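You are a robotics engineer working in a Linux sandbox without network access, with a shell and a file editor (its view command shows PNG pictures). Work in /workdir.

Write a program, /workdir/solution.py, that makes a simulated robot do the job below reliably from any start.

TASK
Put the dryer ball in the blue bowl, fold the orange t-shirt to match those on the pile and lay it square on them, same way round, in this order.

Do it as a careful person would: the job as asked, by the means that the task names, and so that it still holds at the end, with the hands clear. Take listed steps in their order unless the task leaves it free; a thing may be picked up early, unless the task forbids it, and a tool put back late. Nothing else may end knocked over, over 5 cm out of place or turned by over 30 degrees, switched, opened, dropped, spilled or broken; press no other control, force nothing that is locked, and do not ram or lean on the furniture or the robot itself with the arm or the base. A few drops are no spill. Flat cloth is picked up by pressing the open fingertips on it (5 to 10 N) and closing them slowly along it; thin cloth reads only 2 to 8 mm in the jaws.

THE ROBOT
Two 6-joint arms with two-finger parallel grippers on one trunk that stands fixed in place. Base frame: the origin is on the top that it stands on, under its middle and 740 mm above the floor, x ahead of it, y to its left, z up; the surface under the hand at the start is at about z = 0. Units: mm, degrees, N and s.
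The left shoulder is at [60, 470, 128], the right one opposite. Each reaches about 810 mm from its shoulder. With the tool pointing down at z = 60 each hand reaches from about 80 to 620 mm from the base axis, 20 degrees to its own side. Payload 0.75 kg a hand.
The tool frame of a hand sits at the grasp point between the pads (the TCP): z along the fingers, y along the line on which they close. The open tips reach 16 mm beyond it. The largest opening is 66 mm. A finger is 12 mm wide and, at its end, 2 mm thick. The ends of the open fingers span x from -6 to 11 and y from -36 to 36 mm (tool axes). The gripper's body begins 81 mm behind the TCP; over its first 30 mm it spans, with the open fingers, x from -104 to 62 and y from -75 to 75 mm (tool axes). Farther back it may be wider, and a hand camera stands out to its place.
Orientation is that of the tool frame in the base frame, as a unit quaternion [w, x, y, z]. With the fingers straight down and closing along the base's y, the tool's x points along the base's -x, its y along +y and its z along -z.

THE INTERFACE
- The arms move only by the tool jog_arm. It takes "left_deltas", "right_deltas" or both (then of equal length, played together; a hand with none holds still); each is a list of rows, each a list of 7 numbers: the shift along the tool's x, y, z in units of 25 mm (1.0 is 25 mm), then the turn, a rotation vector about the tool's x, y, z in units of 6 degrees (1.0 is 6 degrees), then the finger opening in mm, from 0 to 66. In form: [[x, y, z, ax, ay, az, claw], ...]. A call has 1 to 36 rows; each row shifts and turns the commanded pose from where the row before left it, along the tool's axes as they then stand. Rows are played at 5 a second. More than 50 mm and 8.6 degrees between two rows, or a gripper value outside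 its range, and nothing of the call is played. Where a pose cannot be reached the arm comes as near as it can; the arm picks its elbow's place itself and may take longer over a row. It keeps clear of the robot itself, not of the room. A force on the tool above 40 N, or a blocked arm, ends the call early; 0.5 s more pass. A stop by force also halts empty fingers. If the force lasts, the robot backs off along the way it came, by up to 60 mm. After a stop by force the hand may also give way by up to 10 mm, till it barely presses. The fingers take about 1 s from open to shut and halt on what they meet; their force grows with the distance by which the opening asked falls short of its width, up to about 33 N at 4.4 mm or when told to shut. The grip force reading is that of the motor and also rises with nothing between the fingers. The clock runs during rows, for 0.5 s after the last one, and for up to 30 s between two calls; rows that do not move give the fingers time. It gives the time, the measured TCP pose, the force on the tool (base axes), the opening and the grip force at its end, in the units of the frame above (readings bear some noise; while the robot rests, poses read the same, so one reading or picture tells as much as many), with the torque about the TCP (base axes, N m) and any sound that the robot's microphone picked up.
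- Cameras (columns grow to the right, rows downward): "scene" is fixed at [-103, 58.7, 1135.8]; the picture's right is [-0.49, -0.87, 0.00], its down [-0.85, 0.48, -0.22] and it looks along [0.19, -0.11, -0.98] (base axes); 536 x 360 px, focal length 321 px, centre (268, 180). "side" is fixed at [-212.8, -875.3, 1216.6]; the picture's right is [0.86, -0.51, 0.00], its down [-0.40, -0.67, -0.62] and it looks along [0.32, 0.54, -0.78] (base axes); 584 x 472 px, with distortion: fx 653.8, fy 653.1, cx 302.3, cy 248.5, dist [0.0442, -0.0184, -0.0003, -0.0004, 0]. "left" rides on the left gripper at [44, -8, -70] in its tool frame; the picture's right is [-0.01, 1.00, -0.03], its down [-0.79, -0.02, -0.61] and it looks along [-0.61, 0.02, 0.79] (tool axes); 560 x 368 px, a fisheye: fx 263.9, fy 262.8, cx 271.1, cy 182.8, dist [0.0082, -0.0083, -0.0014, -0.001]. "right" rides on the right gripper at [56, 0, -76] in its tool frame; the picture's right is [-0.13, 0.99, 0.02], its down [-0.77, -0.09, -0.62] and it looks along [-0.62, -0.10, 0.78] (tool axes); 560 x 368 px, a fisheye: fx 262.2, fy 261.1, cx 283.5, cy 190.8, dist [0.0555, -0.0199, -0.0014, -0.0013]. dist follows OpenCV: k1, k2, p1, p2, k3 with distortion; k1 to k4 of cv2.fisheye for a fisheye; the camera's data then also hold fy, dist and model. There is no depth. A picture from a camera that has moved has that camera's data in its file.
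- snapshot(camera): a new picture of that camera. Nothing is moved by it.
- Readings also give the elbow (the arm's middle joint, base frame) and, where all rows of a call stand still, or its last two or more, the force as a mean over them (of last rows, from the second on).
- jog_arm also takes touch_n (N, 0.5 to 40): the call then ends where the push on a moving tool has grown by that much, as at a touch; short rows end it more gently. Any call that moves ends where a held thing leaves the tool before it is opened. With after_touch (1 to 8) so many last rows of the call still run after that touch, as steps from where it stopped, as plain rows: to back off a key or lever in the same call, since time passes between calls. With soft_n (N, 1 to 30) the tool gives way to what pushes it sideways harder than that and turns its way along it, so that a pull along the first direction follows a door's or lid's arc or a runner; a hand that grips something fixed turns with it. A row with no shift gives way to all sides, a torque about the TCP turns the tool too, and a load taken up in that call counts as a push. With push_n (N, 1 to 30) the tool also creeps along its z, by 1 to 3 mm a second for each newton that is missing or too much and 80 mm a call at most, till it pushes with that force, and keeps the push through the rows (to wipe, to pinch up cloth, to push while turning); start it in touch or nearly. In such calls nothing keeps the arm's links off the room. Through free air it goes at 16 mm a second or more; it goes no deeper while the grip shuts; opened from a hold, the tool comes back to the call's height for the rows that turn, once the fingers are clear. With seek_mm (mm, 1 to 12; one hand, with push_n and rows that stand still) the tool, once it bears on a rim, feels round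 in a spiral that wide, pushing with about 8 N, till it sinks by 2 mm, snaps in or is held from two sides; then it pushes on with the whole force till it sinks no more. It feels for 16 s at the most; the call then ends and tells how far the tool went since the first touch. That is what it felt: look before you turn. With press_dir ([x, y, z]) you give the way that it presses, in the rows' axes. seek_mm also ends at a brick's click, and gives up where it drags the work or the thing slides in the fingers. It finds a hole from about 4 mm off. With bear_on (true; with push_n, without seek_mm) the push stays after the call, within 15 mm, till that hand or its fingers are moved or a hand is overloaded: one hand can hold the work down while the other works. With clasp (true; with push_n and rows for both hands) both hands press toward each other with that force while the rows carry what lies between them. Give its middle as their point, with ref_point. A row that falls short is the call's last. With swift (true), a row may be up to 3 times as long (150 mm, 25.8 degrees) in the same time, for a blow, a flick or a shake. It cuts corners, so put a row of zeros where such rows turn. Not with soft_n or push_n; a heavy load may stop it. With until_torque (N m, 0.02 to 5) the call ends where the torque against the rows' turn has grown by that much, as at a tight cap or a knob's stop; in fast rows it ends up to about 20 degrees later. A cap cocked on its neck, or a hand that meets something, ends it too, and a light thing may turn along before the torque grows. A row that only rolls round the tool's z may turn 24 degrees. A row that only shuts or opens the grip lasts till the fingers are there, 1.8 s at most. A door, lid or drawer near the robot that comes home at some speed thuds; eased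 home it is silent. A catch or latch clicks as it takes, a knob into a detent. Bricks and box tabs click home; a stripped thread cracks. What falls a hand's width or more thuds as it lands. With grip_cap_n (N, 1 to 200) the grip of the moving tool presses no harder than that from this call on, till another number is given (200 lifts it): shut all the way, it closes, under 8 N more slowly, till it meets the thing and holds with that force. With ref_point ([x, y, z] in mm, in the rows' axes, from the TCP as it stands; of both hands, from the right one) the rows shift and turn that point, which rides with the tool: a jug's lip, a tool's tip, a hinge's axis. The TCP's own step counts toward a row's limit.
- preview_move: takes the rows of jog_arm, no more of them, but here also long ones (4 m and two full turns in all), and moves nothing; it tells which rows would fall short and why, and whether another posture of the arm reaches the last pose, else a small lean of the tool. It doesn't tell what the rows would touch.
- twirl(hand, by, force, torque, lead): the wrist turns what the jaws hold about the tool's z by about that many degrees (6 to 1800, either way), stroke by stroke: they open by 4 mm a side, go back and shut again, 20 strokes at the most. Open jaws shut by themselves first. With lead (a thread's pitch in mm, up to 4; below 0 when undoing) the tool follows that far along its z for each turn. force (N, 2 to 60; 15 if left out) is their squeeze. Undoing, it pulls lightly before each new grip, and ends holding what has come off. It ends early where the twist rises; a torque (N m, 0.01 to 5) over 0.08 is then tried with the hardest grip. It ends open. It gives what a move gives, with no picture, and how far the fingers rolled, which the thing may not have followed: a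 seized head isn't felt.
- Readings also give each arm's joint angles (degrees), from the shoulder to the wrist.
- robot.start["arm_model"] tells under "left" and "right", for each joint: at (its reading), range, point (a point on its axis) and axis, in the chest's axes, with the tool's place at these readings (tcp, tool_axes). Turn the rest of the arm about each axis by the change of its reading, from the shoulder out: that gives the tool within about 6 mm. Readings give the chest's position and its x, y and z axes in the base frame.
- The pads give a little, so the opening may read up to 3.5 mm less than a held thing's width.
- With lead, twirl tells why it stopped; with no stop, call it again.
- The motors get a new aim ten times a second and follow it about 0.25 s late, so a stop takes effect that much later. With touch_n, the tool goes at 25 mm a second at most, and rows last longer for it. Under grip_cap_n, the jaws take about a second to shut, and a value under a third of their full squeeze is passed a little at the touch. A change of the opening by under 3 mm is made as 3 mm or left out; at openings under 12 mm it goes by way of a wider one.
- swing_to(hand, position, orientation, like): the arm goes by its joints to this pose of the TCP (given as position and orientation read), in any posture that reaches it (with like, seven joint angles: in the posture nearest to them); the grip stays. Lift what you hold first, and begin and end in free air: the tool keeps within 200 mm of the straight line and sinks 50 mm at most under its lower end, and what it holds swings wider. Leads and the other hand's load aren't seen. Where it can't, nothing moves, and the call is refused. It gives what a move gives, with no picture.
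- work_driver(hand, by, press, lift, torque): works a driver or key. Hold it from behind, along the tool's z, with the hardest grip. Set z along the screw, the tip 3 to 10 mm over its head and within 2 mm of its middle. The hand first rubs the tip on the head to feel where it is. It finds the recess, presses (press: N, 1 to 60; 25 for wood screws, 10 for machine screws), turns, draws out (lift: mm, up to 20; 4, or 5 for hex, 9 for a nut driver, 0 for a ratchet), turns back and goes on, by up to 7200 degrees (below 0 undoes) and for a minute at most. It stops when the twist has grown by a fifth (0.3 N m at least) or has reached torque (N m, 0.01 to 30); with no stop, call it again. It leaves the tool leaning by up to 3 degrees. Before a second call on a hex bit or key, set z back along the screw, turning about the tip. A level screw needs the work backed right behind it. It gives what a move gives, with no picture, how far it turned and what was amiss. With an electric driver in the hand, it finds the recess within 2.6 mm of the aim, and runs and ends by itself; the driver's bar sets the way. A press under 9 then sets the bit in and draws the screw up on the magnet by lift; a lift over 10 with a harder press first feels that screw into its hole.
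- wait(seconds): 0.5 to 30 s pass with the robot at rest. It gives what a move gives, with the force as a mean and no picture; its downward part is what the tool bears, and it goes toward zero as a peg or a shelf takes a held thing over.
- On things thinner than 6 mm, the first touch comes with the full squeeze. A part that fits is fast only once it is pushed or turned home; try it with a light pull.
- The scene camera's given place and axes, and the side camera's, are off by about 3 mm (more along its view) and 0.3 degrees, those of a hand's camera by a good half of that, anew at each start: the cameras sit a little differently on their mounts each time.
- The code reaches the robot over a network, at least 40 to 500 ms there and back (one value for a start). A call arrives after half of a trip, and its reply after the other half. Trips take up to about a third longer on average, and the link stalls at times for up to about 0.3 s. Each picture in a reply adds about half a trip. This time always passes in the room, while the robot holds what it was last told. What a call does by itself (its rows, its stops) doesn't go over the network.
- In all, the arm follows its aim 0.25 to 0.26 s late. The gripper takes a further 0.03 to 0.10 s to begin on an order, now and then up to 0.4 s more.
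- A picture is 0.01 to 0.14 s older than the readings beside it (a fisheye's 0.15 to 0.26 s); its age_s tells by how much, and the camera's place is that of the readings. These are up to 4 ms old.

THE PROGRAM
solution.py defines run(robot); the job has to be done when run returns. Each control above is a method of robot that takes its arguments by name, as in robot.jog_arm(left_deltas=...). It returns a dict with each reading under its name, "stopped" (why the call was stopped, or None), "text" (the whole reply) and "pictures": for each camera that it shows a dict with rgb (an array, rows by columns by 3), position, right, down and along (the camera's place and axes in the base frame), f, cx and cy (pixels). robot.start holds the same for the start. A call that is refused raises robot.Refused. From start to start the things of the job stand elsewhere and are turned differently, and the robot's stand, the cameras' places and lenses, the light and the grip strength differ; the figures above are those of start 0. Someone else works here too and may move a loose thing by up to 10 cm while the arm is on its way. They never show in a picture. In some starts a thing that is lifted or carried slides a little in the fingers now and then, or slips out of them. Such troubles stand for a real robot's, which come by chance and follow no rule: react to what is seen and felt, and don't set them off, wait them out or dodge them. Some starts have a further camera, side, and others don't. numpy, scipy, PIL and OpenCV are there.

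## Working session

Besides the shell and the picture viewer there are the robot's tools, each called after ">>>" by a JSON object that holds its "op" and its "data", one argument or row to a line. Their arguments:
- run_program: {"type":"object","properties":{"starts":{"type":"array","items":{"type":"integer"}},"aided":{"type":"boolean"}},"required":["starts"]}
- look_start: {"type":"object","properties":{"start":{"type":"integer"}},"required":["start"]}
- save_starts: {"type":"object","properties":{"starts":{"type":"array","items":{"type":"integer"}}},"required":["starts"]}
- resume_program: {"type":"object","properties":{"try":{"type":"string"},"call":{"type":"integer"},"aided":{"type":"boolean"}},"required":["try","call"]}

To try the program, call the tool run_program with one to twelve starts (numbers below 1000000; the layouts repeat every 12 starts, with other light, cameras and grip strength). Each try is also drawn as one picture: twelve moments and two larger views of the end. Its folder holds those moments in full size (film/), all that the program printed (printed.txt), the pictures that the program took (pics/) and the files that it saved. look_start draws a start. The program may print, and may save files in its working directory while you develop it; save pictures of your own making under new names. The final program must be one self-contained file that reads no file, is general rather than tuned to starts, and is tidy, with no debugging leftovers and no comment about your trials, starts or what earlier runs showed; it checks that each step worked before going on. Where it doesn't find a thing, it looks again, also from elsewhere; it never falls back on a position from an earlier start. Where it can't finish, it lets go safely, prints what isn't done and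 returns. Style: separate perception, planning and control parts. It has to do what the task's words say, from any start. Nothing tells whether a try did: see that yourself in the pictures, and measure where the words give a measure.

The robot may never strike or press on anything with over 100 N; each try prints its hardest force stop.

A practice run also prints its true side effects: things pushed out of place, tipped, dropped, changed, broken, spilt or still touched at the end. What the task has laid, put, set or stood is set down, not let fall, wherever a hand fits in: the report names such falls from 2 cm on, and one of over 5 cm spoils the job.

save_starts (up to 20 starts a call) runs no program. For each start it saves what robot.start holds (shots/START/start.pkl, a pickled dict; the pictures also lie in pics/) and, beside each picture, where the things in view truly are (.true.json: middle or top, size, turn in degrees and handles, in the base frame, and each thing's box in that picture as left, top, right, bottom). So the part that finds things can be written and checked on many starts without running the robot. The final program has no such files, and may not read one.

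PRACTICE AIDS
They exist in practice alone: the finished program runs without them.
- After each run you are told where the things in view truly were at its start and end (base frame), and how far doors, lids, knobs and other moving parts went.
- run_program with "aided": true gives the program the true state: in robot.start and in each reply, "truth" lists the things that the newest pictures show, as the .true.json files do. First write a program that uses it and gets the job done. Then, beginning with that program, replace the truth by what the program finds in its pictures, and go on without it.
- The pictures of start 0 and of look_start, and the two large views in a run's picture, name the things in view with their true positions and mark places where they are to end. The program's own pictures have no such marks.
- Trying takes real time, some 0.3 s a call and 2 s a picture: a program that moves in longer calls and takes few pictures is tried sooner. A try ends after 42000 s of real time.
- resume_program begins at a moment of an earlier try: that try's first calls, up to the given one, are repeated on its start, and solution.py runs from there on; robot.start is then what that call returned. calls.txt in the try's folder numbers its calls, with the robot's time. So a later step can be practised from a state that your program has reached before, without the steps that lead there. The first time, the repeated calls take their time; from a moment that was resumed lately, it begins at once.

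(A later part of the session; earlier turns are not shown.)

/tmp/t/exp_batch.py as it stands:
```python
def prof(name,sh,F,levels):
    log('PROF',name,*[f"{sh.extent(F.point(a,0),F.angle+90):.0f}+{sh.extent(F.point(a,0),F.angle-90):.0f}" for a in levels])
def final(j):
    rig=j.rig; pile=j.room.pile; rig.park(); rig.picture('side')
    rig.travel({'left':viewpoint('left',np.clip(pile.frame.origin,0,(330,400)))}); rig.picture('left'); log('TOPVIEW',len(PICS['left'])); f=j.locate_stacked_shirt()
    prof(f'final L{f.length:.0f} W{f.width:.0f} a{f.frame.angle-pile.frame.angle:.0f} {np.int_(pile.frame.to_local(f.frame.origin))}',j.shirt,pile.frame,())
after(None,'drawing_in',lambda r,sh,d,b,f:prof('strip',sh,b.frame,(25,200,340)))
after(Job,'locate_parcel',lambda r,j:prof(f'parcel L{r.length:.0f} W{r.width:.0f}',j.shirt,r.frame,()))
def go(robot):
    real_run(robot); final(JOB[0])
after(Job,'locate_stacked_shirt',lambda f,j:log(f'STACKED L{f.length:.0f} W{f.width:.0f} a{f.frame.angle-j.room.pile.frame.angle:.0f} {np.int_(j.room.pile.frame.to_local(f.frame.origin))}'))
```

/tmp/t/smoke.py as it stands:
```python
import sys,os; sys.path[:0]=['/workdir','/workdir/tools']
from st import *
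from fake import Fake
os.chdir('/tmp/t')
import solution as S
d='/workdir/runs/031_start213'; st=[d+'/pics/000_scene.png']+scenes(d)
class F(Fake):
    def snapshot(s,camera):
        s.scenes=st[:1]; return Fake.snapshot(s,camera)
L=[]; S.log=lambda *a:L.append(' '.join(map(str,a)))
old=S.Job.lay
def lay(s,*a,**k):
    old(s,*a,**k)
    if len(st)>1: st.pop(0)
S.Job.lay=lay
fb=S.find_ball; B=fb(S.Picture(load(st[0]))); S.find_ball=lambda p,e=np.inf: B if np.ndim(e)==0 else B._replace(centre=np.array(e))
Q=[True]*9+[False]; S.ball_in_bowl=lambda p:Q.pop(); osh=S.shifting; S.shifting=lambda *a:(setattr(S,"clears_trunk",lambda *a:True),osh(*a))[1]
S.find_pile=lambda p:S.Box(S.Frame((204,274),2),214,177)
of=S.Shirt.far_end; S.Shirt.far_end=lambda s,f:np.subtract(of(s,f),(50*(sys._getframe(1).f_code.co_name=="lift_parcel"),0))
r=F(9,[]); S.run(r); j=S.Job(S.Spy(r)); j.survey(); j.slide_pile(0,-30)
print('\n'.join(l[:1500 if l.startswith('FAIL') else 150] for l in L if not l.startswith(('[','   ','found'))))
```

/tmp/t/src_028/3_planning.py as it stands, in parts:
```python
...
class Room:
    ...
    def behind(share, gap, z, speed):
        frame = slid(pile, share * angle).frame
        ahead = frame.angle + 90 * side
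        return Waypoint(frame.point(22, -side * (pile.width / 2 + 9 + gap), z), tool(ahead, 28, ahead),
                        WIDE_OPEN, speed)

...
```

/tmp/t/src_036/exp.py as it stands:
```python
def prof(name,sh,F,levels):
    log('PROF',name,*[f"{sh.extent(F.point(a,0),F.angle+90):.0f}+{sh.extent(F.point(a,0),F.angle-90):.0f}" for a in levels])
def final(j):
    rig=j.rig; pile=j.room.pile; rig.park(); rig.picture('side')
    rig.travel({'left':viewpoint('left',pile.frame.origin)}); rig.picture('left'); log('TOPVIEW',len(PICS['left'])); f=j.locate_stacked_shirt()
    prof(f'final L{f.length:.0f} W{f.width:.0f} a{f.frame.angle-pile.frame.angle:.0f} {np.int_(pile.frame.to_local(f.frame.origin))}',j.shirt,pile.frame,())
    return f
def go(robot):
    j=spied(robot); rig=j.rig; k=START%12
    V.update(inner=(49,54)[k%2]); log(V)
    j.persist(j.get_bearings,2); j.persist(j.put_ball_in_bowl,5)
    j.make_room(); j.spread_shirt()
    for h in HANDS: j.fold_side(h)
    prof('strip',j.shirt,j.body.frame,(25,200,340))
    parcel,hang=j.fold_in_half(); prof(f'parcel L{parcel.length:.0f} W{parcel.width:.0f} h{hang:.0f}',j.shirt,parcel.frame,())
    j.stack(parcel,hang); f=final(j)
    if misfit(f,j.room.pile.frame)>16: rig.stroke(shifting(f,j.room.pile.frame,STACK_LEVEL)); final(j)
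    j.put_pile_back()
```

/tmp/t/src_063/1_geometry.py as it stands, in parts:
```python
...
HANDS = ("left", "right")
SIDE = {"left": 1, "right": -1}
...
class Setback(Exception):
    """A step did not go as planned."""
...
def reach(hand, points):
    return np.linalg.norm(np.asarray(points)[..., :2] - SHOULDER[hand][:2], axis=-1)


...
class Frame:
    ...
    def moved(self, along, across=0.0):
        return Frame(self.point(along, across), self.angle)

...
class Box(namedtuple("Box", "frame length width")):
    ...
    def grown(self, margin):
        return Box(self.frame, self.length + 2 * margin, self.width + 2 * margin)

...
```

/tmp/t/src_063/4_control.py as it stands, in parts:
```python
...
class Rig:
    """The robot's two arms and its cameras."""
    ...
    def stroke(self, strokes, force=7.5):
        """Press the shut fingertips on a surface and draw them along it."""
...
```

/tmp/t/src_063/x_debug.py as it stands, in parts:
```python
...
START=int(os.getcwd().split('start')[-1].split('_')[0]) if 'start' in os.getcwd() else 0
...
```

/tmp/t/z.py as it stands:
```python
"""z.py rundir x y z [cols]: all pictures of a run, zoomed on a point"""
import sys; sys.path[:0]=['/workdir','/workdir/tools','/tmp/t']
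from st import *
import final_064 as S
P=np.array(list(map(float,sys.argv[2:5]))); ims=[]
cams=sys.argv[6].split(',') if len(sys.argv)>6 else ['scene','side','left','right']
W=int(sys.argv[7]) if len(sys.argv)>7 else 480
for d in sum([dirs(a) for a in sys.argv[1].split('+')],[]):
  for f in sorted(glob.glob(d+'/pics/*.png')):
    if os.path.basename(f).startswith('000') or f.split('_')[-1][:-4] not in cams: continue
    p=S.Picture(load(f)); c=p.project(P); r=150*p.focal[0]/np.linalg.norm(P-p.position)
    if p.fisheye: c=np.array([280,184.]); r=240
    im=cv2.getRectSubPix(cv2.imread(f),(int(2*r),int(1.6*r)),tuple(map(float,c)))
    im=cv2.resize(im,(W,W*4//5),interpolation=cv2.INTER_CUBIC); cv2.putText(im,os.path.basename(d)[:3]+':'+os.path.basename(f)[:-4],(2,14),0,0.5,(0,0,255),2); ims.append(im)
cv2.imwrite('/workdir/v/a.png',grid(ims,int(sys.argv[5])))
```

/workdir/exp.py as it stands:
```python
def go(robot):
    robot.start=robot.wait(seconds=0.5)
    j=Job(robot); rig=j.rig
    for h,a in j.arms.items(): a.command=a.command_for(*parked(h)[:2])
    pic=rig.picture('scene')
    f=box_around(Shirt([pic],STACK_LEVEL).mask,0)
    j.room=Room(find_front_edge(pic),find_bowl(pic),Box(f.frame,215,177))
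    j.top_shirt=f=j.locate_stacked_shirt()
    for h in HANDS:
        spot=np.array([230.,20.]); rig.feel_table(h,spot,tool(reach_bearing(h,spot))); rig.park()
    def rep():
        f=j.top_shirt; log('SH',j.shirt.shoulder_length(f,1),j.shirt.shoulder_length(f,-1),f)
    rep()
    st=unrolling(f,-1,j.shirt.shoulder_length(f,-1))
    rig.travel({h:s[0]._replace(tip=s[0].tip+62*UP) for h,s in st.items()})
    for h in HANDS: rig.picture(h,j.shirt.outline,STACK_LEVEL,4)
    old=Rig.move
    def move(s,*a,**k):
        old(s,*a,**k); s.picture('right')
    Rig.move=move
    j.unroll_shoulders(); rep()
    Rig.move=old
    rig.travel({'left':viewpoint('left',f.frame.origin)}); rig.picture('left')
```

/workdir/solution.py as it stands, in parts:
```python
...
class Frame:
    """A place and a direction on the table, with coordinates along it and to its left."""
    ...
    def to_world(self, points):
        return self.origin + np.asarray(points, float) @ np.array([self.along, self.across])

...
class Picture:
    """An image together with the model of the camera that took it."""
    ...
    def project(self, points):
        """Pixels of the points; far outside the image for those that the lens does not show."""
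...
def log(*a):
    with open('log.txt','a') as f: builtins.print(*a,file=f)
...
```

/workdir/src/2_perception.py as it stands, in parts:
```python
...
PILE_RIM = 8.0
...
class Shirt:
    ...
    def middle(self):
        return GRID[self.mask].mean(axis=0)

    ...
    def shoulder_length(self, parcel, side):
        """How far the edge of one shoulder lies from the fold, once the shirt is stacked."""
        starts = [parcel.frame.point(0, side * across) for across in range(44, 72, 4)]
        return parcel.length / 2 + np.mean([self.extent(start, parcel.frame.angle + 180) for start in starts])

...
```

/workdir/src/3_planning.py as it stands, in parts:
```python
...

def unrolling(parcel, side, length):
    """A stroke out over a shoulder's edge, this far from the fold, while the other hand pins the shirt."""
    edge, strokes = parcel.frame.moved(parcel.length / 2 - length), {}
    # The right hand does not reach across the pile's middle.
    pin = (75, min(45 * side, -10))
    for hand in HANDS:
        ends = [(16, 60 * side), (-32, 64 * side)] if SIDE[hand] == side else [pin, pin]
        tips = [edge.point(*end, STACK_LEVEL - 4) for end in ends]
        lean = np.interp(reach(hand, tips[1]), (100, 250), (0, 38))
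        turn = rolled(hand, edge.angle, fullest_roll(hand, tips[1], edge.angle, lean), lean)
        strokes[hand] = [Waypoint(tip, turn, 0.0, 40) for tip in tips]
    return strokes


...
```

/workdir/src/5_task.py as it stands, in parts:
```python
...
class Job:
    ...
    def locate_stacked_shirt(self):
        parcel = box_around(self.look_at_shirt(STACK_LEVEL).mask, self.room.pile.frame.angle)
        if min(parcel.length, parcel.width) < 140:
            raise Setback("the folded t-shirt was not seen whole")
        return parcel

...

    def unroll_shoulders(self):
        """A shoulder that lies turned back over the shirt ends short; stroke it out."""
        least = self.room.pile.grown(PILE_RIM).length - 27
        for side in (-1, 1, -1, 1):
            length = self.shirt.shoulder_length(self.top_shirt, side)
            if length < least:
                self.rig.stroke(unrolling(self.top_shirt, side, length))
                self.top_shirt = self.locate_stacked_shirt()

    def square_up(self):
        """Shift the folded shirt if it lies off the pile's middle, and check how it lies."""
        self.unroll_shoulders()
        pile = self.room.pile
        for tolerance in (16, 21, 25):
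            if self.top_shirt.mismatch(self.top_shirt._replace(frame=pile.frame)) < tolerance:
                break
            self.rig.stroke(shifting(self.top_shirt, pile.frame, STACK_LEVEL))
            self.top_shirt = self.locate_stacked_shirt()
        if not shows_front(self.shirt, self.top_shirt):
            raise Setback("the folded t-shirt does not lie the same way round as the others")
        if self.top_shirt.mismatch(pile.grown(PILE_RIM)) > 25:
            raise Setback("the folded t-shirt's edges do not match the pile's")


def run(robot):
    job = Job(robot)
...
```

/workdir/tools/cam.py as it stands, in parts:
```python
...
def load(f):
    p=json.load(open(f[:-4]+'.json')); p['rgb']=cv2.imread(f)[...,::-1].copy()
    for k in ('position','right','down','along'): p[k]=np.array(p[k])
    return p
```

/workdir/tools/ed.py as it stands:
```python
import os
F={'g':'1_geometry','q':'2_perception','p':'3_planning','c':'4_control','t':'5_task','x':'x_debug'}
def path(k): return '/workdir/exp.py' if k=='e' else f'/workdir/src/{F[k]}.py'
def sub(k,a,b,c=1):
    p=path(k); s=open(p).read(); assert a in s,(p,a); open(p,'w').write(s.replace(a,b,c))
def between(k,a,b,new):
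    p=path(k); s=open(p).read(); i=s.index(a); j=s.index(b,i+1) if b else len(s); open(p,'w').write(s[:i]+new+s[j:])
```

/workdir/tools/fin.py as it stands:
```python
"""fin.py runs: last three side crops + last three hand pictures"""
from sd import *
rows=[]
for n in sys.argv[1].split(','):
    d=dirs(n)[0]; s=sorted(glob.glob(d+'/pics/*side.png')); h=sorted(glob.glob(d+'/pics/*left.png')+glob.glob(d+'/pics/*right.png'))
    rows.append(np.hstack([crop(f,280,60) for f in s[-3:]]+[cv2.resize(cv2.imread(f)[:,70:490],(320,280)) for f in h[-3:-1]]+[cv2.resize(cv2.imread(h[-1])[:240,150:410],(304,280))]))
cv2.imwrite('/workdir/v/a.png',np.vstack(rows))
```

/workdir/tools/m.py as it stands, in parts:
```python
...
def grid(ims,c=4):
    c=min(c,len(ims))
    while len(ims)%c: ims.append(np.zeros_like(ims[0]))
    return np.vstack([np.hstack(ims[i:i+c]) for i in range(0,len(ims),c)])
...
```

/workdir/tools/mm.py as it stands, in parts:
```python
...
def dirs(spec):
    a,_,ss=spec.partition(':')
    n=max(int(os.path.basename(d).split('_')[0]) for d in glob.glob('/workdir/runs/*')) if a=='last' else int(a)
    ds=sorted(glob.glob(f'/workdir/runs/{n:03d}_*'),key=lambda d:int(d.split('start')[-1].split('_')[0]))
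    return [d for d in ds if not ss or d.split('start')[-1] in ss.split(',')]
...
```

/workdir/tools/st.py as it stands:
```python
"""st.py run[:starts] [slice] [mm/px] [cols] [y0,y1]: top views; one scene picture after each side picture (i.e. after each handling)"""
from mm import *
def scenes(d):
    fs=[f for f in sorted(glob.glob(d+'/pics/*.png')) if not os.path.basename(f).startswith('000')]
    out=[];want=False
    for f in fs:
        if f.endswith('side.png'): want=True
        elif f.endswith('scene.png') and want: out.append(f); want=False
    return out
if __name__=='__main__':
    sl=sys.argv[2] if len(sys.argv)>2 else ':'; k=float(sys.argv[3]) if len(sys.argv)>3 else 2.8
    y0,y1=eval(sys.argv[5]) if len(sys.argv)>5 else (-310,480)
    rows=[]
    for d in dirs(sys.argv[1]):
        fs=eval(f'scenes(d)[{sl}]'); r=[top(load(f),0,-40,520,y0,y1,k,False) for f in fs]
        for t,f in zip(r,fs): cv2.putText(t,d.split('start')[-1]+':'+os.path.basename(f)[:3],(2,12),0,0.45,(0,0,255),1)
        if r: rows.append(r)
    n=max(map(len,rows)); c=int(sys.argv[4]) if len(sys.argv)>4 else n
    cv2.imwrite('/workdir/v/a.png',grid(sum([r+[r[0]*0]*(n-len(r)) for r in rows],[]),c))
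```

>>> {"op": "resume_program", "data": {
  "try": "065_start24013",
  "call": 202
}}

```text
start 24013: the program ran to its end; ended at 379 s after 40 calls; force stops 0; side effects: none; picture: runs/069_start24013/film.png
truly, at the start (base frame, mm): dryer ball middle [56.0, 200.0, 26.0], turned -123.0 degrees; blue bowl top [237.0, -402.0, 3.0], turned 83.0 degrees; orange t-shirt middle [157.0, -86.0, 20.0], its own corners (two of the hem, then the upper outer ends) [[199.0, -91.0, 2.0], [209.0, -69.0, 0.0], [139.0, 8.0, 0.0], [269.0, -166.0, 1.0]], the middle of its top edge [161.0, -135.0, 0.0], 28% lying open; folded t-shirt middle [291.0, 293.0, 51.0], turned 96.0 degrees; folded t-shirt middle [285.0, 283.0, 30.0], turned 97.0 degrees; folded t-shirt middle [289.0, 289.0, 9.0], turned 95.0 degrees; enamel bowl middle [237.0, -402.0, 20.0], turned 83.0 degrees; side brush middle [284.0, 767.0, 39.0], turned 84.0 degrees; side brush middle [125.0, 784.0, 39.0], turned 84.0 degrees
truly, at the end (base frame, mm): dryer ball middle [231.0, -402.0, 30.0], turned -129.0 degrees; blue bowl top [237.0, -402.0, 3.0], turned 84.0 degrees; orange t-shirt middle [306.0, 250.0, 75.0], its own corners (two of the hem, then the upper outer ends) [[222.0, 239.0, 71.0], [233.0, 254.0, 73.0], [284.0, 229.0, 79.0], [260.0, 285.0, 72.0]], the middle of its top edge [194.0, 245.0, 63.0], 25% lying open; enamel bowl middle [237.0, -402.0, 20.0], turned 84.0 degrees; folded t-shirt middle [297.0, 247.0, 51.0], turned 90.0 degrees; folded t-shirt middle [289.0, 237.0, 30.0], turned 91.0 degrees; folded t-shirt middle [295.0, 244.0, 9.0], turned 88.0 degrees
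```

```bash
cd /workdir; grep -v feel_table runs/069_start24013/log.txt | cut -c1-170; cd tools; rm -f ../v/a.png; python /tmp/t/z.py 69 290 245 80 4 scene,left,right 340
```

```text
[10 327s/13] go/park l[343 491 202] e[ 3 -9 4] F[-6 -1 -4] w15.0 L2
[18 340s/24] go/park r[ 341 -503 198] e[ 1 -3 0] F[-4 1 -4] w15.0 L1
SH 223.53658657240663 194.6794437152638 Box(frame=F([291.9 253.8],2.7), length=np.float64(222.787458859099), width=np.float64(176.56958660406315))
[19 348s/30] run/go l[324 378 175] e[ 39 169 43] F[-1 0 2] w2.4 L2 | r[ 299 -233 170] e[ 72 -424 38] F[-4 -5 -2] w4.5 L1
[20 356s/36] run/go l[304 259 144] e[18 50 12] F[ 3 -1 2] w0.0 L25 | r[260 50 139] e[ 32 -140 7] F[-3 -9 -2] w0.0 L23
[21 360s/40] run/go l[294 203 134] e[ 8 -5 2] F[0 1 4] w0.0 L38 | r[241 183 121] e[ 14 -7 -11] F[-2 -7 0] w0.0 L37
[24 362s/44] unroll_shoulders/stroke l[294 203 134] e[ 8 -5 2] F[1 2 4] w0.0 L38 | r[241 183 121] e[ 14 -7 -11] F[-2 -6 0] w0.0 L37
[26 364s/64] stroke/press l[290 207 73] e[10 -7 6] F[0 1 7] w0.0 L38 | r[235 197 72] e[13 0 15] F[ 0 -1 15] w0.0 L40
[28 364s/83] stroke/press r[235 195 73] e[13 -2 2] F[ -3 -11 5] w0.0 L39
[30 365s/102] stroke/press r[235 195 73] e[13 -1 8] F[-1 -3 10] w0.0 L39
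[32 368s/144] unroll_shoulders/stroke l[290 206 73] e[10 -7 6] F[0 0 7] w0.0 L38 | r[217 186 69] e[43 -4 5] F[ 9 13 9] w0.0 L39
[34 369s/169] unroll_shoulders/stroke l[294 202 125] e[ 4 -4 -7] F[ 0 -2 -5] w0.0 L37 | r[229 181 122] e[ 13 -5 -10] F[ -4 -14 -2] w0.0 L37
[36 375s/179] look_at_shirt/park l[342 493 200] e[ 2 -7 2] F[-5 -1 -4] w0.0 L2 | r[ 337 -502 195] e[-3 -2 -3] F[-4 0 -3] w0.0 L1
SH 225.91407834820535 214.91407834820535 Box(frame=F([289.3 253.8],2.0), length=np.float64(225.82815669641067), width=np.float64(177.04855042507165))
[39 379s/183] run/go l[300 286 369] e[-4 -3 -1] F[-3 2 -5] w65.5 L20
```

View /workdir/v/a.png

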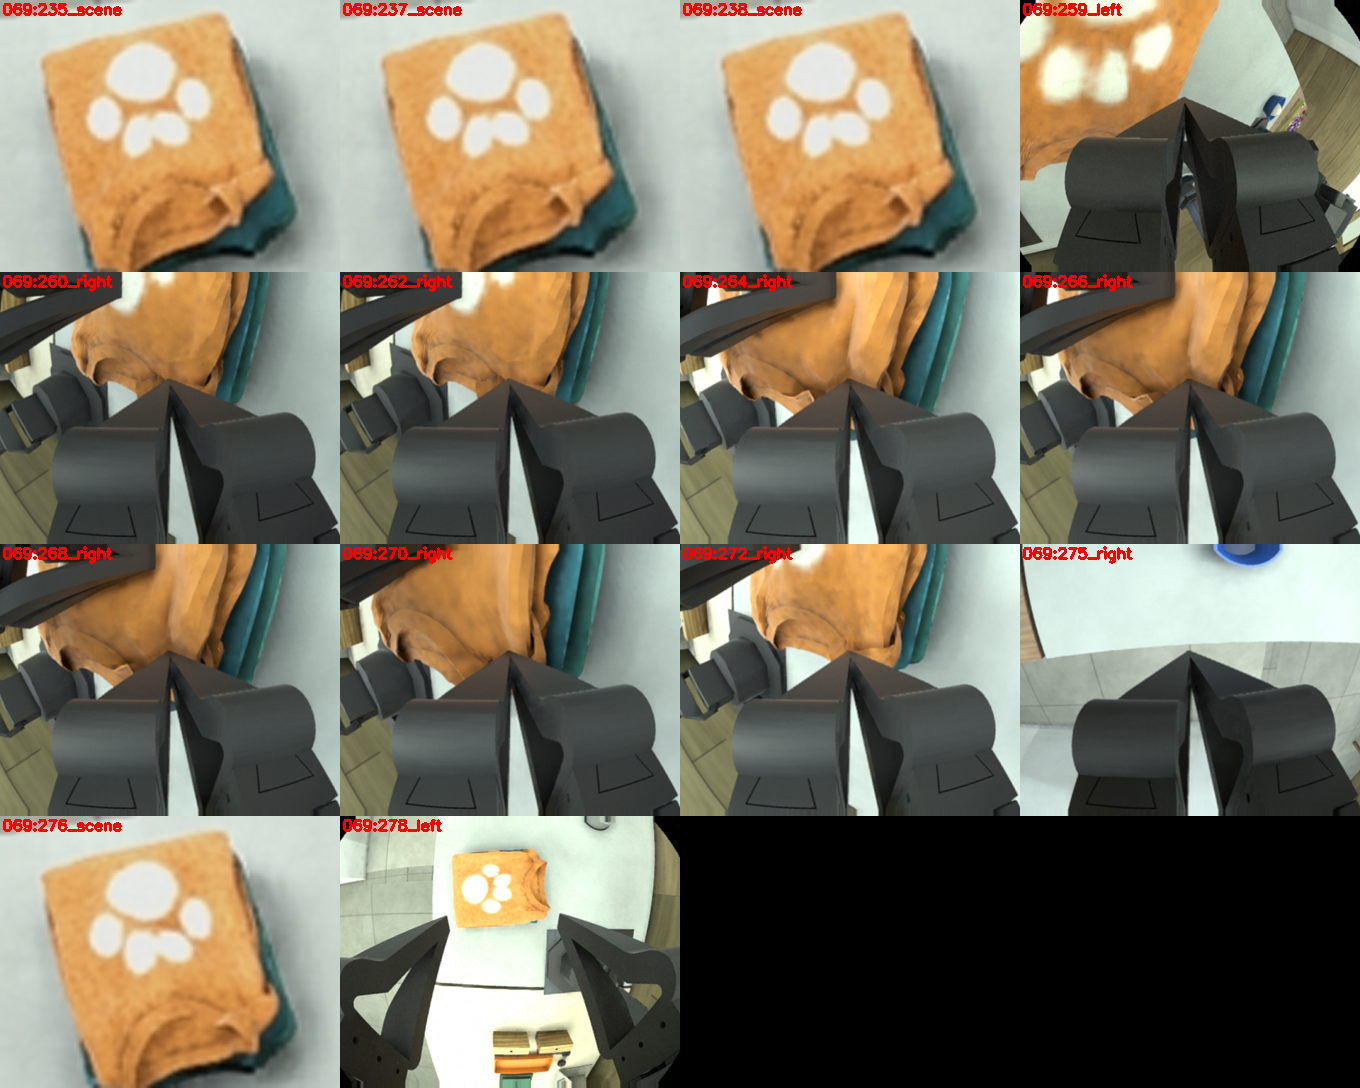

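```bash
cd /workdir/tools; python - <<'E'
from ed import *
sub('p','''    # The right hand does not reach across the pile's middle.
    pin = (75, min(45 * side, -10))
    for hand in HANDS:
        ends = [(16, 60 * side), (-32, 64 * side)] if SIDE[hand] == side else [pin, pin]
''','''    # The right hand does not reach across the pile's middle, and a stretched arm trails far behind.
    pin = (75, min(45 * side, -10))
    for hand in HANDS:
        beyond = np.interp(reach(hand, edge.origin), (250, 650), (20, 50))
        ends = [(14, 62 * side), (-beyond, 64 * side)] if SIDE[hand] == side else [pin, pin]
''')
sub('e',"    Rig.move=move\n","")
E
cd /workdir; ./mk
```

```text
unused ['START', 'real_run']
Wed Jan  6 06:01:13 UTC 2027
```

>>> {"op": "resume_program", "data": {
  "try": "065_start24013",
  "call": 202
}}

```text
start 24013: the program ran to its end; ended at 376 s after 30 calls; force stops 0; side effects: none; picture: runs/070_start24013/film.png
truly, at the start (base frame, mm): dryer ball middle [56.0, 200.0, 26.0], turned -123.0 degrees; blue bowl top [237.0, -402.0, 3.0], turned 83.0 degrees; orange t-shirt middle [157.0, -86.0, 20.0], its own corners (two of the hem, then the upper outer ends) [[199.0, -91.0, 2.0], [209.0, -69.0, 0.0], [139.0, 8.0, 0.0], [269.0, -166.0, 1.0]], the middle of its top edge [161.0, -135.0, 0.0], 28% lying open; folded t-shirt middle [291.0, 293.0, 51.0], turned 96.0 degrees; folded t-shirt middle [285.0, 283.0, 30.0], turned 97.0 degrees; folded t-shirt middle [289.0, 289.0, 9.0], turned 95.0 degrees; enamel bowl middle [237.0, -402.0, 20.0], turned 83.0 degrees; side brush middle [284.0, 767.0, 39.0], turned 84.0 degrees; side brush middle [125.0, 784.0, 39.0], turned 84.0 degrees
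truly, at the end (base frame, mm): dryer ball middle [231.0, -402.0, 30.0], turned -129.0 degrees; blue bowl top [237.0, -402.0, 3.0], turned 84.0 degrees; orange t-shirt middle [306.0, 250.0, 75.0], its own corners (two of the hem, then the upper outer ends) [[222.0, 238.0, 70.0], [233.0, 254.0, 73.0], [284.0, 229.0, 78.0], [260.0, 285.0, 72.0]], the middle of its top edge [194.0, 246.0, 63.0], 24% lying open; enamel bowl middle [237.0, -402.0, 20.0], turned 84.0 degrees; folded t-shirt middle [297.0, 247.0, 51.0], turned 90.0 degrees; folded t-shirt middle [289.0, 237.0, 30.0], turned 91.0 degrees; folded t-shirt middle [295.0, 244.0, 9.0], turned 88.0 degrees
```

>>> {"op": "resume_program", "data": {
  "try": "064_start445",
  "call": 203
}}

```text
start 445: the program ran to its end; ended at 476 s after 34 calls; force stops 0; side effects: tee pile was pushed out of place; picture: runs/071_start445/film.png
truly, at the start (base frame, mm): dryer ball middle [56.0, 200.0, 26.0], turned -123.0 degrees; blue bowl top [237.0, -402.0, 3.0], turned 83.0 degrees; orange t-shirt middle [157.0, -86.0, 20.0], its own corners (two of the hem, then the upper outer ends) [[199.0, -91.0, 2.0], [209.0, -69.0, 0.0], [139.0, 8.0, 0.0], [269.0, -166.0, 1.0]], the middle of its top edge [161.0, -135.0, 0.0], 28% lying open; enamel bowl middle [237.0, -402.0, 20.0], turned 83.0 degrees; folded t-shirt middle [291.0, 293.0, 51.0], turned 96.0 degrees; folded t-shirt middle [285.0, 283.0, 30.0], turned 97.0 degrees; folded t-shirt middle [289.0, 289.0, 9.0], turned 95.0 degrees; side brush middle [284.0, 767.0, 39.0], turned 84.0 degrees
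truly, at the end (base frame, mm): dryer ball middle [235.0, -408.0, 30.0], turned -133.0 degrees; blue bowl top [237.0, -403.0, 3.0], turned 82.0 degrees; orange t-shirt middle [302.0, 245.0, 75.0], its own corners (two of the hem, then the upper outer ends) [[226.0, 221.0, 75.0], [227.0, 258.0, 69.0], [286.0, 212.0, 74.0], [254.0, 277.0, 78.0]], the middle of its top edge [191.0, 249.0, 72.0], 25% lying open; enamel bowl middle [237.0, -403.0, 20.0], turned 82.0 degrees; folded t-shirt middle [297.0, 244.0, 51.0], turned 91.0 degrees; folded t-shirt middle [289.0, 234.0, 30.0], turned 92.0 degrees; folded t-shirt middle [294.0, 241.0, 9.0], turned 90.0 degrees
```

```bash
cd /workdir; for r in 070_start24013 071_start445; do grep -v "feel_table\|park\|run/go" runs/$r/log.txt | cut -c1-150; done; cd tools; rm -f ../v/a.png; python - <<'E'
import sys; sys.path[:0]=['/workdir']
from st import *
import solution as S
S.log=lambda *a:0
ims=[]
for d in dirs('70')+dirs('71'):
    sc=sorted(glob.glob(d+'/pics/*_scene.png')); ls=sorted(glob.glob(d+'/pics/*_left.png'))
    for f in (sc[0],sc[-1],ls[-1]):
        q=S.Picture(load(f)); fr=S.Frame((293,248),1)
        u,v=np.meshgrid(np.arange(140,-150,-0.8),np.arange(130,-130,-0.8),indexing='ij')
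        px=q.project(np.dstack([fr.to_world(np.dstack([u,v])),np.full(u.shape,74)])).astype(np.float32)
        im=cv2.remap(q.rgb,px[...,0],px[...,1],cv2.INTER_CUBIC).clip(0,255).astype(np.uint8)[...,::-1].copy()
        cv2.putText(im,d.split('start')[-1]+':'+os.path.basename(f)[:-4],(2,14),0,0.5,(0,0,255),2); ims.append(im)
cv2.imwrite('/workdir/v/a.png',grid(ims,3))
E
```

```text
SH 223.49755022286288 194.64040736572002 Box(frame=F([291.8 253.9],2.7), length=np.float64(222.7093861600115), width=np.float64(176.57902403265484))
[23 361s/43] unroll_shoulders/stroke l[294 204 133] e[ 8 -5 1] F[-2 1 1] w0.0 L38 | r[238 184 123] e[13 -5 -9] F[-3 -7 -1] w0.0 L37
[24 363s/60] stroke/press l[289 205 73] e[10 -8 5] F[0 2 9] w0.0 L38 | r[234 194 72] e[14 0 15] F[ 1 -1 14] w0.0 L39
[25 365s/111] unroll_shoulders/stroke l[289 205 73] e[ 9 -9 5] F[-2 1 9] w0.0 L39 | r[213 186 69] e[57 -3 12] F[10 11 12] w0.0 L40
[26 367s/133] unroll_shoulders/stroke l[296 201 124] e[ 7 -4 -8] F[ 2 0 -5] w0.0 L37 | r[225 181 122] e[ 12 -4 -10] F[ -5 -14 -2] w0.0 L37
SH 225.24604217712005 213.81747074854863 Box(frame=F([289.9 253.7],2.0), length=np.float64(224.7777986399544), width=np.float64(176.72990921434246))
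[4 400s/7] locate_stacked_shirt/look_at_shirt l[226 243 363] e[ 0 11 -7] F[-3 4 -6] w66.0 L20
SH 208.25813273764226 196.54384702335653 Box(frame=F([291.5 237.8],2.2), length=np.float64(212.23055118957024), width=np.float64(185.60228722288954))
[27 458s/58] unroll_shoulders/stroke l[285 200 130] e[ 7 7 -2] F[-2 2 1] w0.0 L38 | r[229 178 124] e[12 5 -8] F[ -5 -14 -2] w0.0 L37
[28 460s/87] stroke/press l[283 190 72] e[12 4 4] F[ 0 3 10] w0.0 L39 | r[223 179 72] e[12 11 14] F[ 1 2 14] w0.0 L39
[29 462s/172] unroll_shoulders/stroke l[283 190 72] e[12 4 4] F[ 0 2 10] w0.0 L39 | r[191 171 66] e[43 8 8] F[ 8 9 10] w0.0 L39
[30 464s/206] unroll_shoulders/stroke l[288 197 122] e[ 5 7 -10] F[ 0 -1 -5] w0.0 L38 | r[196 177 122] e[ 5 6 -10] F[ -4 -12 -1] w0.0 L37
SH 211.90169335756707 222.90169335756707 Box(frame=F([286.1 238.9],0.1), length=np.float64(221.8033867151341), width=np.float64(183.99584594824233))
```

View /workdir/v/a.png

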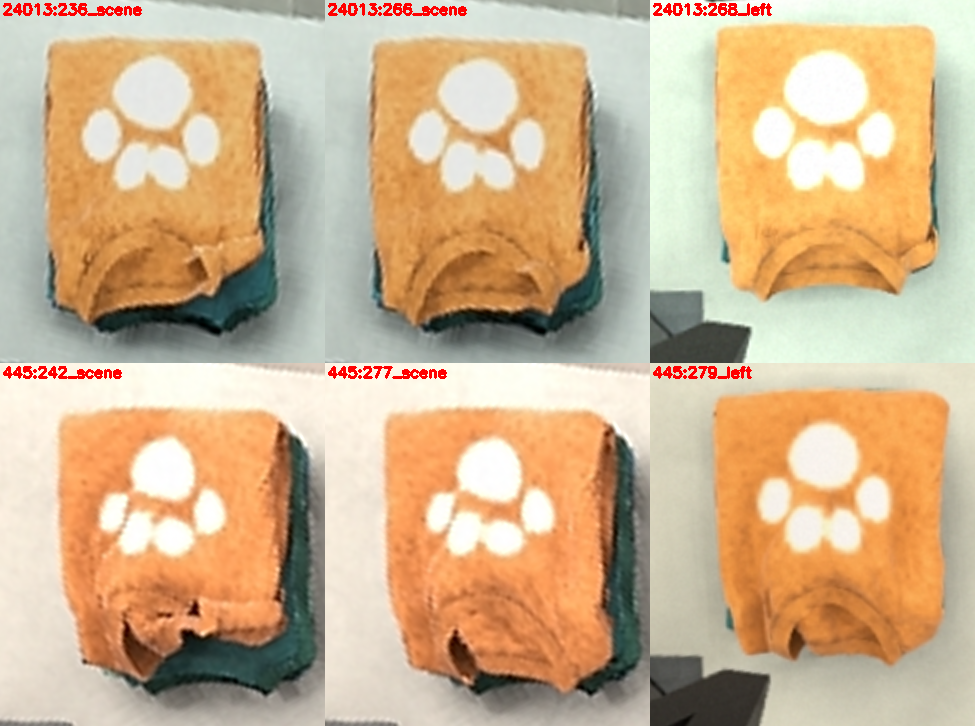

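```bash
cd /workdir/tools; python - <<'E'
from ed import *
between('t','    def unroll_shoulders(self):','    def square_up(self):','''    def ends_short(self, side):
        """Whether a shoulder of the stacked shirt ends short, as it does when it lies turned back."""
        return self.shirt.shoulder_length(self.top_shirt, side) < self.room.pile.grown(PILE_RIM).length - 27

    def unroll_shoulders(self):
        for side in (-1, 1, -1, 1):
            if self.ends_short(side):
                with suppress(Setback):
                    self.rig.stroke(unrolling(self.shirt, self.top_shirt, side))
                self.top_shirt = self.locate_stacked_shirt()

''')
sub('t','''"""Shift the folded shirt if it lies off the pile's middle, and check how it lies."""''','''"""Neaten the folded shirt, shift it if it lies off the pile's middle, and check how it lies."""''')
sub('t','''            raise Setback("the folded t-shirt's edges do not match the pile's")
''','''            raise Setback("the folded t-shirt's edges do not match the pile's")
        if any(map(self.ends_short, SIDE.values())):
            raise Setback("a shoulder of the folded t-shirt does not lie flat")
''')
sub('p','''def unrolling(parcel, side, length):
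    """A stroke out over a shoulder's edge, this far from the fold, while the other hand pins the shirt."""
    edge, strokes = parcel.frame.moved(parcel.length / 2 - length), {}
''','''def unrolling(shirt, parcel, side):
    """A stroke out over one shoulder's edge, while the other hand pins the stacked shirt down."""
    edge, strokes = parcel.frame.moved(parcel.length / 2 - shirt.shoulder_length(parcel, side)), {}
''')
sub('e',"st=unrolling(f,-1,j.shirt.shoulder_length(f,-1))","st=unrolling(j.shirt,f,1); Q=[False,True,START==445,False]; j.ends_short=lambda s:Q.pop(0)")
E
cd /workdir; ./mk; awk 'length>110' src/[1-5]*.py
```

```text
unused ['real_run']
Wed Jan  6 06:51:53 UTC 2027
```

>>> {"op": "resume_program", "data": {
  "try": "064_start445",
  "call": 203
}}

```text
start 445: the program ran to its end; ended at 506 s after 44 calls; force stops 0; side effects: tee pile was pushed out of place; picture: runs/072_start445/film.png
truly, at the start (base frame, mm): dryer ball middle [56.0, 200.0, 26.0], turned -123.0 degrees; blue bowl top [237.0, -402.0, 3.0], turned 83.0 degrees; orange t-shirt middle [157.0, -86.0, 20.0], its own corners (two of the hem, then the upper outer ends) [[199.0, -91.0, 2.0], [209.0, -69.0, 0.0], [139.0, 8.0, 0.0], [269.0, -166.0, 1.0]], the middle of its top edge [161.0, -135.0, 0.0], 28% lying open; enamel bowl middle [237.0, -402.0, 20.0], turned 83.0 degrees; folded t-shirt middle [291.0, 293.0, 51.0], turned 96.0 degrees; folded t-shirt middle [285.0, 283.0, 30.0], turned 97.0 degrees; folded t-shirt middle [289.0, 289.0, 9.0], turned 95.0 degrees; side brush middle [284.0, 767.0, 39.0], turned 84.0 degrees
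truly, at the end (base frame, mm): dryer ball middle [235.0, -408.0, 30.0], turned -133.0 degrees; blue bowl top [237.0, -403.0, 3.0], turned 82.0 degrees; orange t-shirt middle [300.0, 244.0, 75.0], its own corners (two of the hem, then the upper outer ends) [[225.0, 221.0, 75.0], [227.0, 258.0, 67.0], [284.0, 211.0, 75.0], [253.0, 277.0, 78.0]], the middle of its top edge [204.0, 240.0, 63.0], 25% lying open; enamel bowl middle [237.0, -403.0, 20.0], turned 82.0 degrees; folded t-shirt middle [296.0, 243.0, 51.0], turned 90.0 degrees; folded t-shirt middle [288.0, 233.0, 30.0], turned 91.0 degrees; folded t-shirt middle [293.0, 240.0, 9.0], turned 89.0 degrees
```

>>> {"op": "resume_program", "data": {
  "try": "065_start24013",
  "call": 202
}}

```text
start 24013: the program ran to its end; ended at 379 s after 32 calls; force stops 0; side effects: none; picture: runs/073_start24013/film.png
truly, at the start (base frame, mm): dryer ball middle [56.0, 200.0, 26.0], turned -123.0 degrees; blue bowl top [237.0, -402.0, 3.0], turned 83.0 degrees; orange t-shirt middle [157.0, -86.0, 20.0], its own corners (two of the hem, then the upper outer ends) [[199.0, -91.0, 2.0], [209.0, -69.0, 0.0], [139.0, 8.0, 0.0], [269.0, -166.0, 1.0]], the middle of its top edge [161.0, -135.0, 0.0], 28% lying open; folded t-shirt middle [291.0, 293.0, 51.0], turned 96.0 degrees; folded t-shirt middle [285.0, 283.0, 30.0], turned 97.0 degrees; folded t-shirt middle [289.0, 289.0, 9.0], turned 95.0 degrees; enamel bowl middle [237.0, -402.0, 20.0], turned 83.0 degrees; side brush middle [284.0, 767.0, 39.0], turned 84.0 degrees; side brush middle [125.0, 784.0, 39.0], turned 84.0 degrees
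truly, at the end (base frame, mm): dryer ball middle [231.0, -402.0, 30.0], turned -129.0 degrees; blue bowl top [237.0, -402.0, 3.0], turned 84.0 degrees; orange t-shirt middle [307.0, 250.0, 75.0], its own corners (two of the hem, then the upper outer ends) [[222.0, 236.0, 70.0], [233.0, 254.0, 73.0], [287.0, 229.0, 79.0], [260.0, 286.0, 73.0]], the middle of its top edge [195.0, 249.0, 63.0], 24% lying open; enamel bowl middle [237.0, -402.0, 20.0], turned 84.0 degrees; folded t-shirt middle [297.0, 247.0, 51.0], turned 90.0 degrees; folded t-shirt middle [289.0, 237.0, 30.0], turned 91.0 degrees; folded t-shirt middle [295.0, 244.0, 9.0], turned 88.0 degrees
```

```bash
cd /workdir; for r in 072_start445 073_start24013; do grep -v "feel_table\|park\|run/go\|look_at" runs/$r/log.txt | cut -c1-150; done; cd tools; rm -f ../v/a.png; python - <<'E'
import sys; sys.path[:0]=['/workdir']
from st import *
import solution as S
S.log=lambda *a:0
ims=[]
for d in dirs('72')+dirs('73'):
    sc=sorted(glob.glob(d+'/pics/*_scene.png')); ls=sorted(glob.glob(d+'/pics/*_left.png'))
    for f in (sc[-1],ls[-1]):
        q=S.Picture(load(f)); fr=S.Frame((293,248),1)
        u,v=np.meshgrid(np.arange(140,-150,-1.0),np.arange(130,-130,-1.0),indexing='ij')
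        px=q.project(np.dstack([fr.to_world(np.dstack([u,v])),np.full(u.shape,74)])).astype(np.float32)
        im=cv2.remap(q.rgb,px[...,0],px[...,1],cv2.INTER_CUBIC).clip(0,255).astype(np.uint8)[...,::-1].copy()
        cv2.putText(im,d.split('start')[-1]+':'+os.path.basename(f)[:-4],(2,14),0,0.5,(0,0,255),2); ims.append(im)
cv2.imwrite('/workdir/v/a.png',grid(ims,4))
E
cd /workdir; cp exp.py /tmp/t/exp_unroll.py; cp /tmp/t/exp_batch.py exp.py; ./mk; python /tmp/t/pl.py > /tmp/t/pl.out; grep -c 'FAIL\|WRAP' /tmp/t/pl.out; cd tools; python /tmp/t/smoke.py | grep -c FAIL; cd ..; ./mkf; awk 'length>110' solution.py; grep -c "log(" solution.py
```

```text
SH 208.12402370907586 196.69545228050444 Box(frame=F([291.5 237.9],2.3), length=np.float64(212.53376170386602), width=np.float64(185.74341149463635))
[27 459s/56] unroll_shoulders/stroke l[208 303 130] e[ 7 7 -2] F[ 1 -1 3] w0.0 L27 | r[278 233 125] e[13 6 -7] F[-3 -6 0] w0.0 L47
[28 461s/86] stroke/press l[203 294 69] e[8 4 1] F[1 0 4] w0.0 L27 | r[275 232 75] e[16 11 20] F[ 4 4 14] w0.0 L49
[29 462s/116] stroke/press l[204 293 67] e[9 3 1] F[-1 3 8] w0.0 L27
[30 464s/160] unroll_shoulders/stroke l[168 295 63] e[ 9 5 -3] F[ 3 -3 0] w0.0 L27 | r[274 231 74] e[15 10 19] F[-3 -9 10] w0.0 L44
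[31 466s/187] unroll_shoulders/stroke l[171 301 123] e[ 2 5 -9] F[ 2 -1 -5] w0.0 L26 | r[283 238 124] e[ 9 6 -8] F[-4 -7 0] w0.0 L48
[37 488s/211] unroll_shoulders/stroke l[284 196 131] e[ 7 5 -1] F[-1 1 2] w0.0 L38 | r[225 175 123] e[ 8 5 -9] F[ -4 -13 -1] w0.0 L37
[38 490s/230] stroke/press l[279 189 73] e[8 4 5] F[1 1 9] w0.0 L39 | r[222 174 71] e[11 9 13] F[-1 -1 11] w0.0 L39
[39 493s/277] unroll_shoulders/stroke l[279 189 72] e[8 3 5] F[-1 0 6] w0.0 L39 | r[192 166 64] e[45 6 6] F[ 7 5 10] w0.0 L39
[40 495s/295] unroll_shoulders/stroke l[282 195 124] e[ 3 6 -8] F[ 1 -2 -4] w0.0 L37 | r[199 171 123] e[ 7 5 -9] F[ -3 -10 -2] w0.0 L37
SH 221.88080095365808 216.02365809651522 Box(frame=F([279.5 234.9],1.8), length=np.float64(226.9044590501733), width=np.float64(184.66459706493515))
SH 223.49755022286288 194.64040736572002 Box(frame=F([291.8 253.9],2.7), length=np.float64(222.7093861600115), width=np.float64(176.57902403265484))
[24 363s/47] unroll_shoulders/stroke l[195 307 127] e[ 5 -4 -5] F[-3 3 -1] w0.0 L22 | r[269 236 122] e[ 14 -6 -10] F[ -7 -16 -1] w0.0 L50
[25 364s/65] stroke/press l[196 308 68] e[10 -7 0] F[-1 1 6] w0.0 L23 | r[265 248 75] e[16 0 20] F[ -4 -11 15] w0.0 L53
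[26 365s/80] stroke/press r[265 246 76] e[16 -2 5] F[ -4 -12 5] w0.0 L52
[27 367s/123] unroll_shoulders/stroke l[164 310 65] e[12 -6 -3] F[ 4 -5 0] w0.0 L23 | r[264 245 76] e[15 -3 6] F[ -4 -11 5] w0.0 L50
[28 368s/140] unroll_shoulders/stroke l[172 304 125] e[ 8 -6 -7] F[ 0 -2 -4] w0.0 L22 | r[275 240 96] e[ 10 -5 -36] F[ 1 4 -5] w0.0 L50
SH 228.02181336154536 197.45038479011677 Box(frame=F([289.  253.8],2.5), length=np.float64(228.04362672309068), width=np.float64(176.31350911815943))
unused ['START']
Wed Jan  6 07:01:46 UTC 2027
0
0
unused []
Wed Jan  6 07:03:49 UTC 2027
0
```

View /workdir/v/a.png

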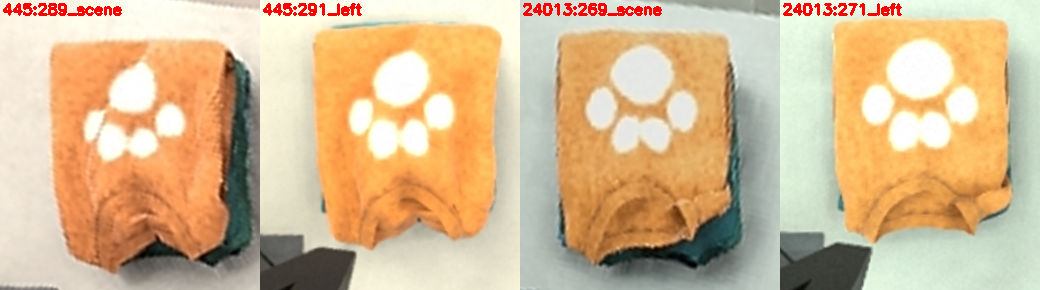

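```bash
cd /workdir; cp solution.py /tmp/t/final_074.py; cp -r src /tmp/t/src_074; md5sum solution.py
```

```text
b71f68a57ec7f80cc7b1c2b3267544a6  solution.py
```

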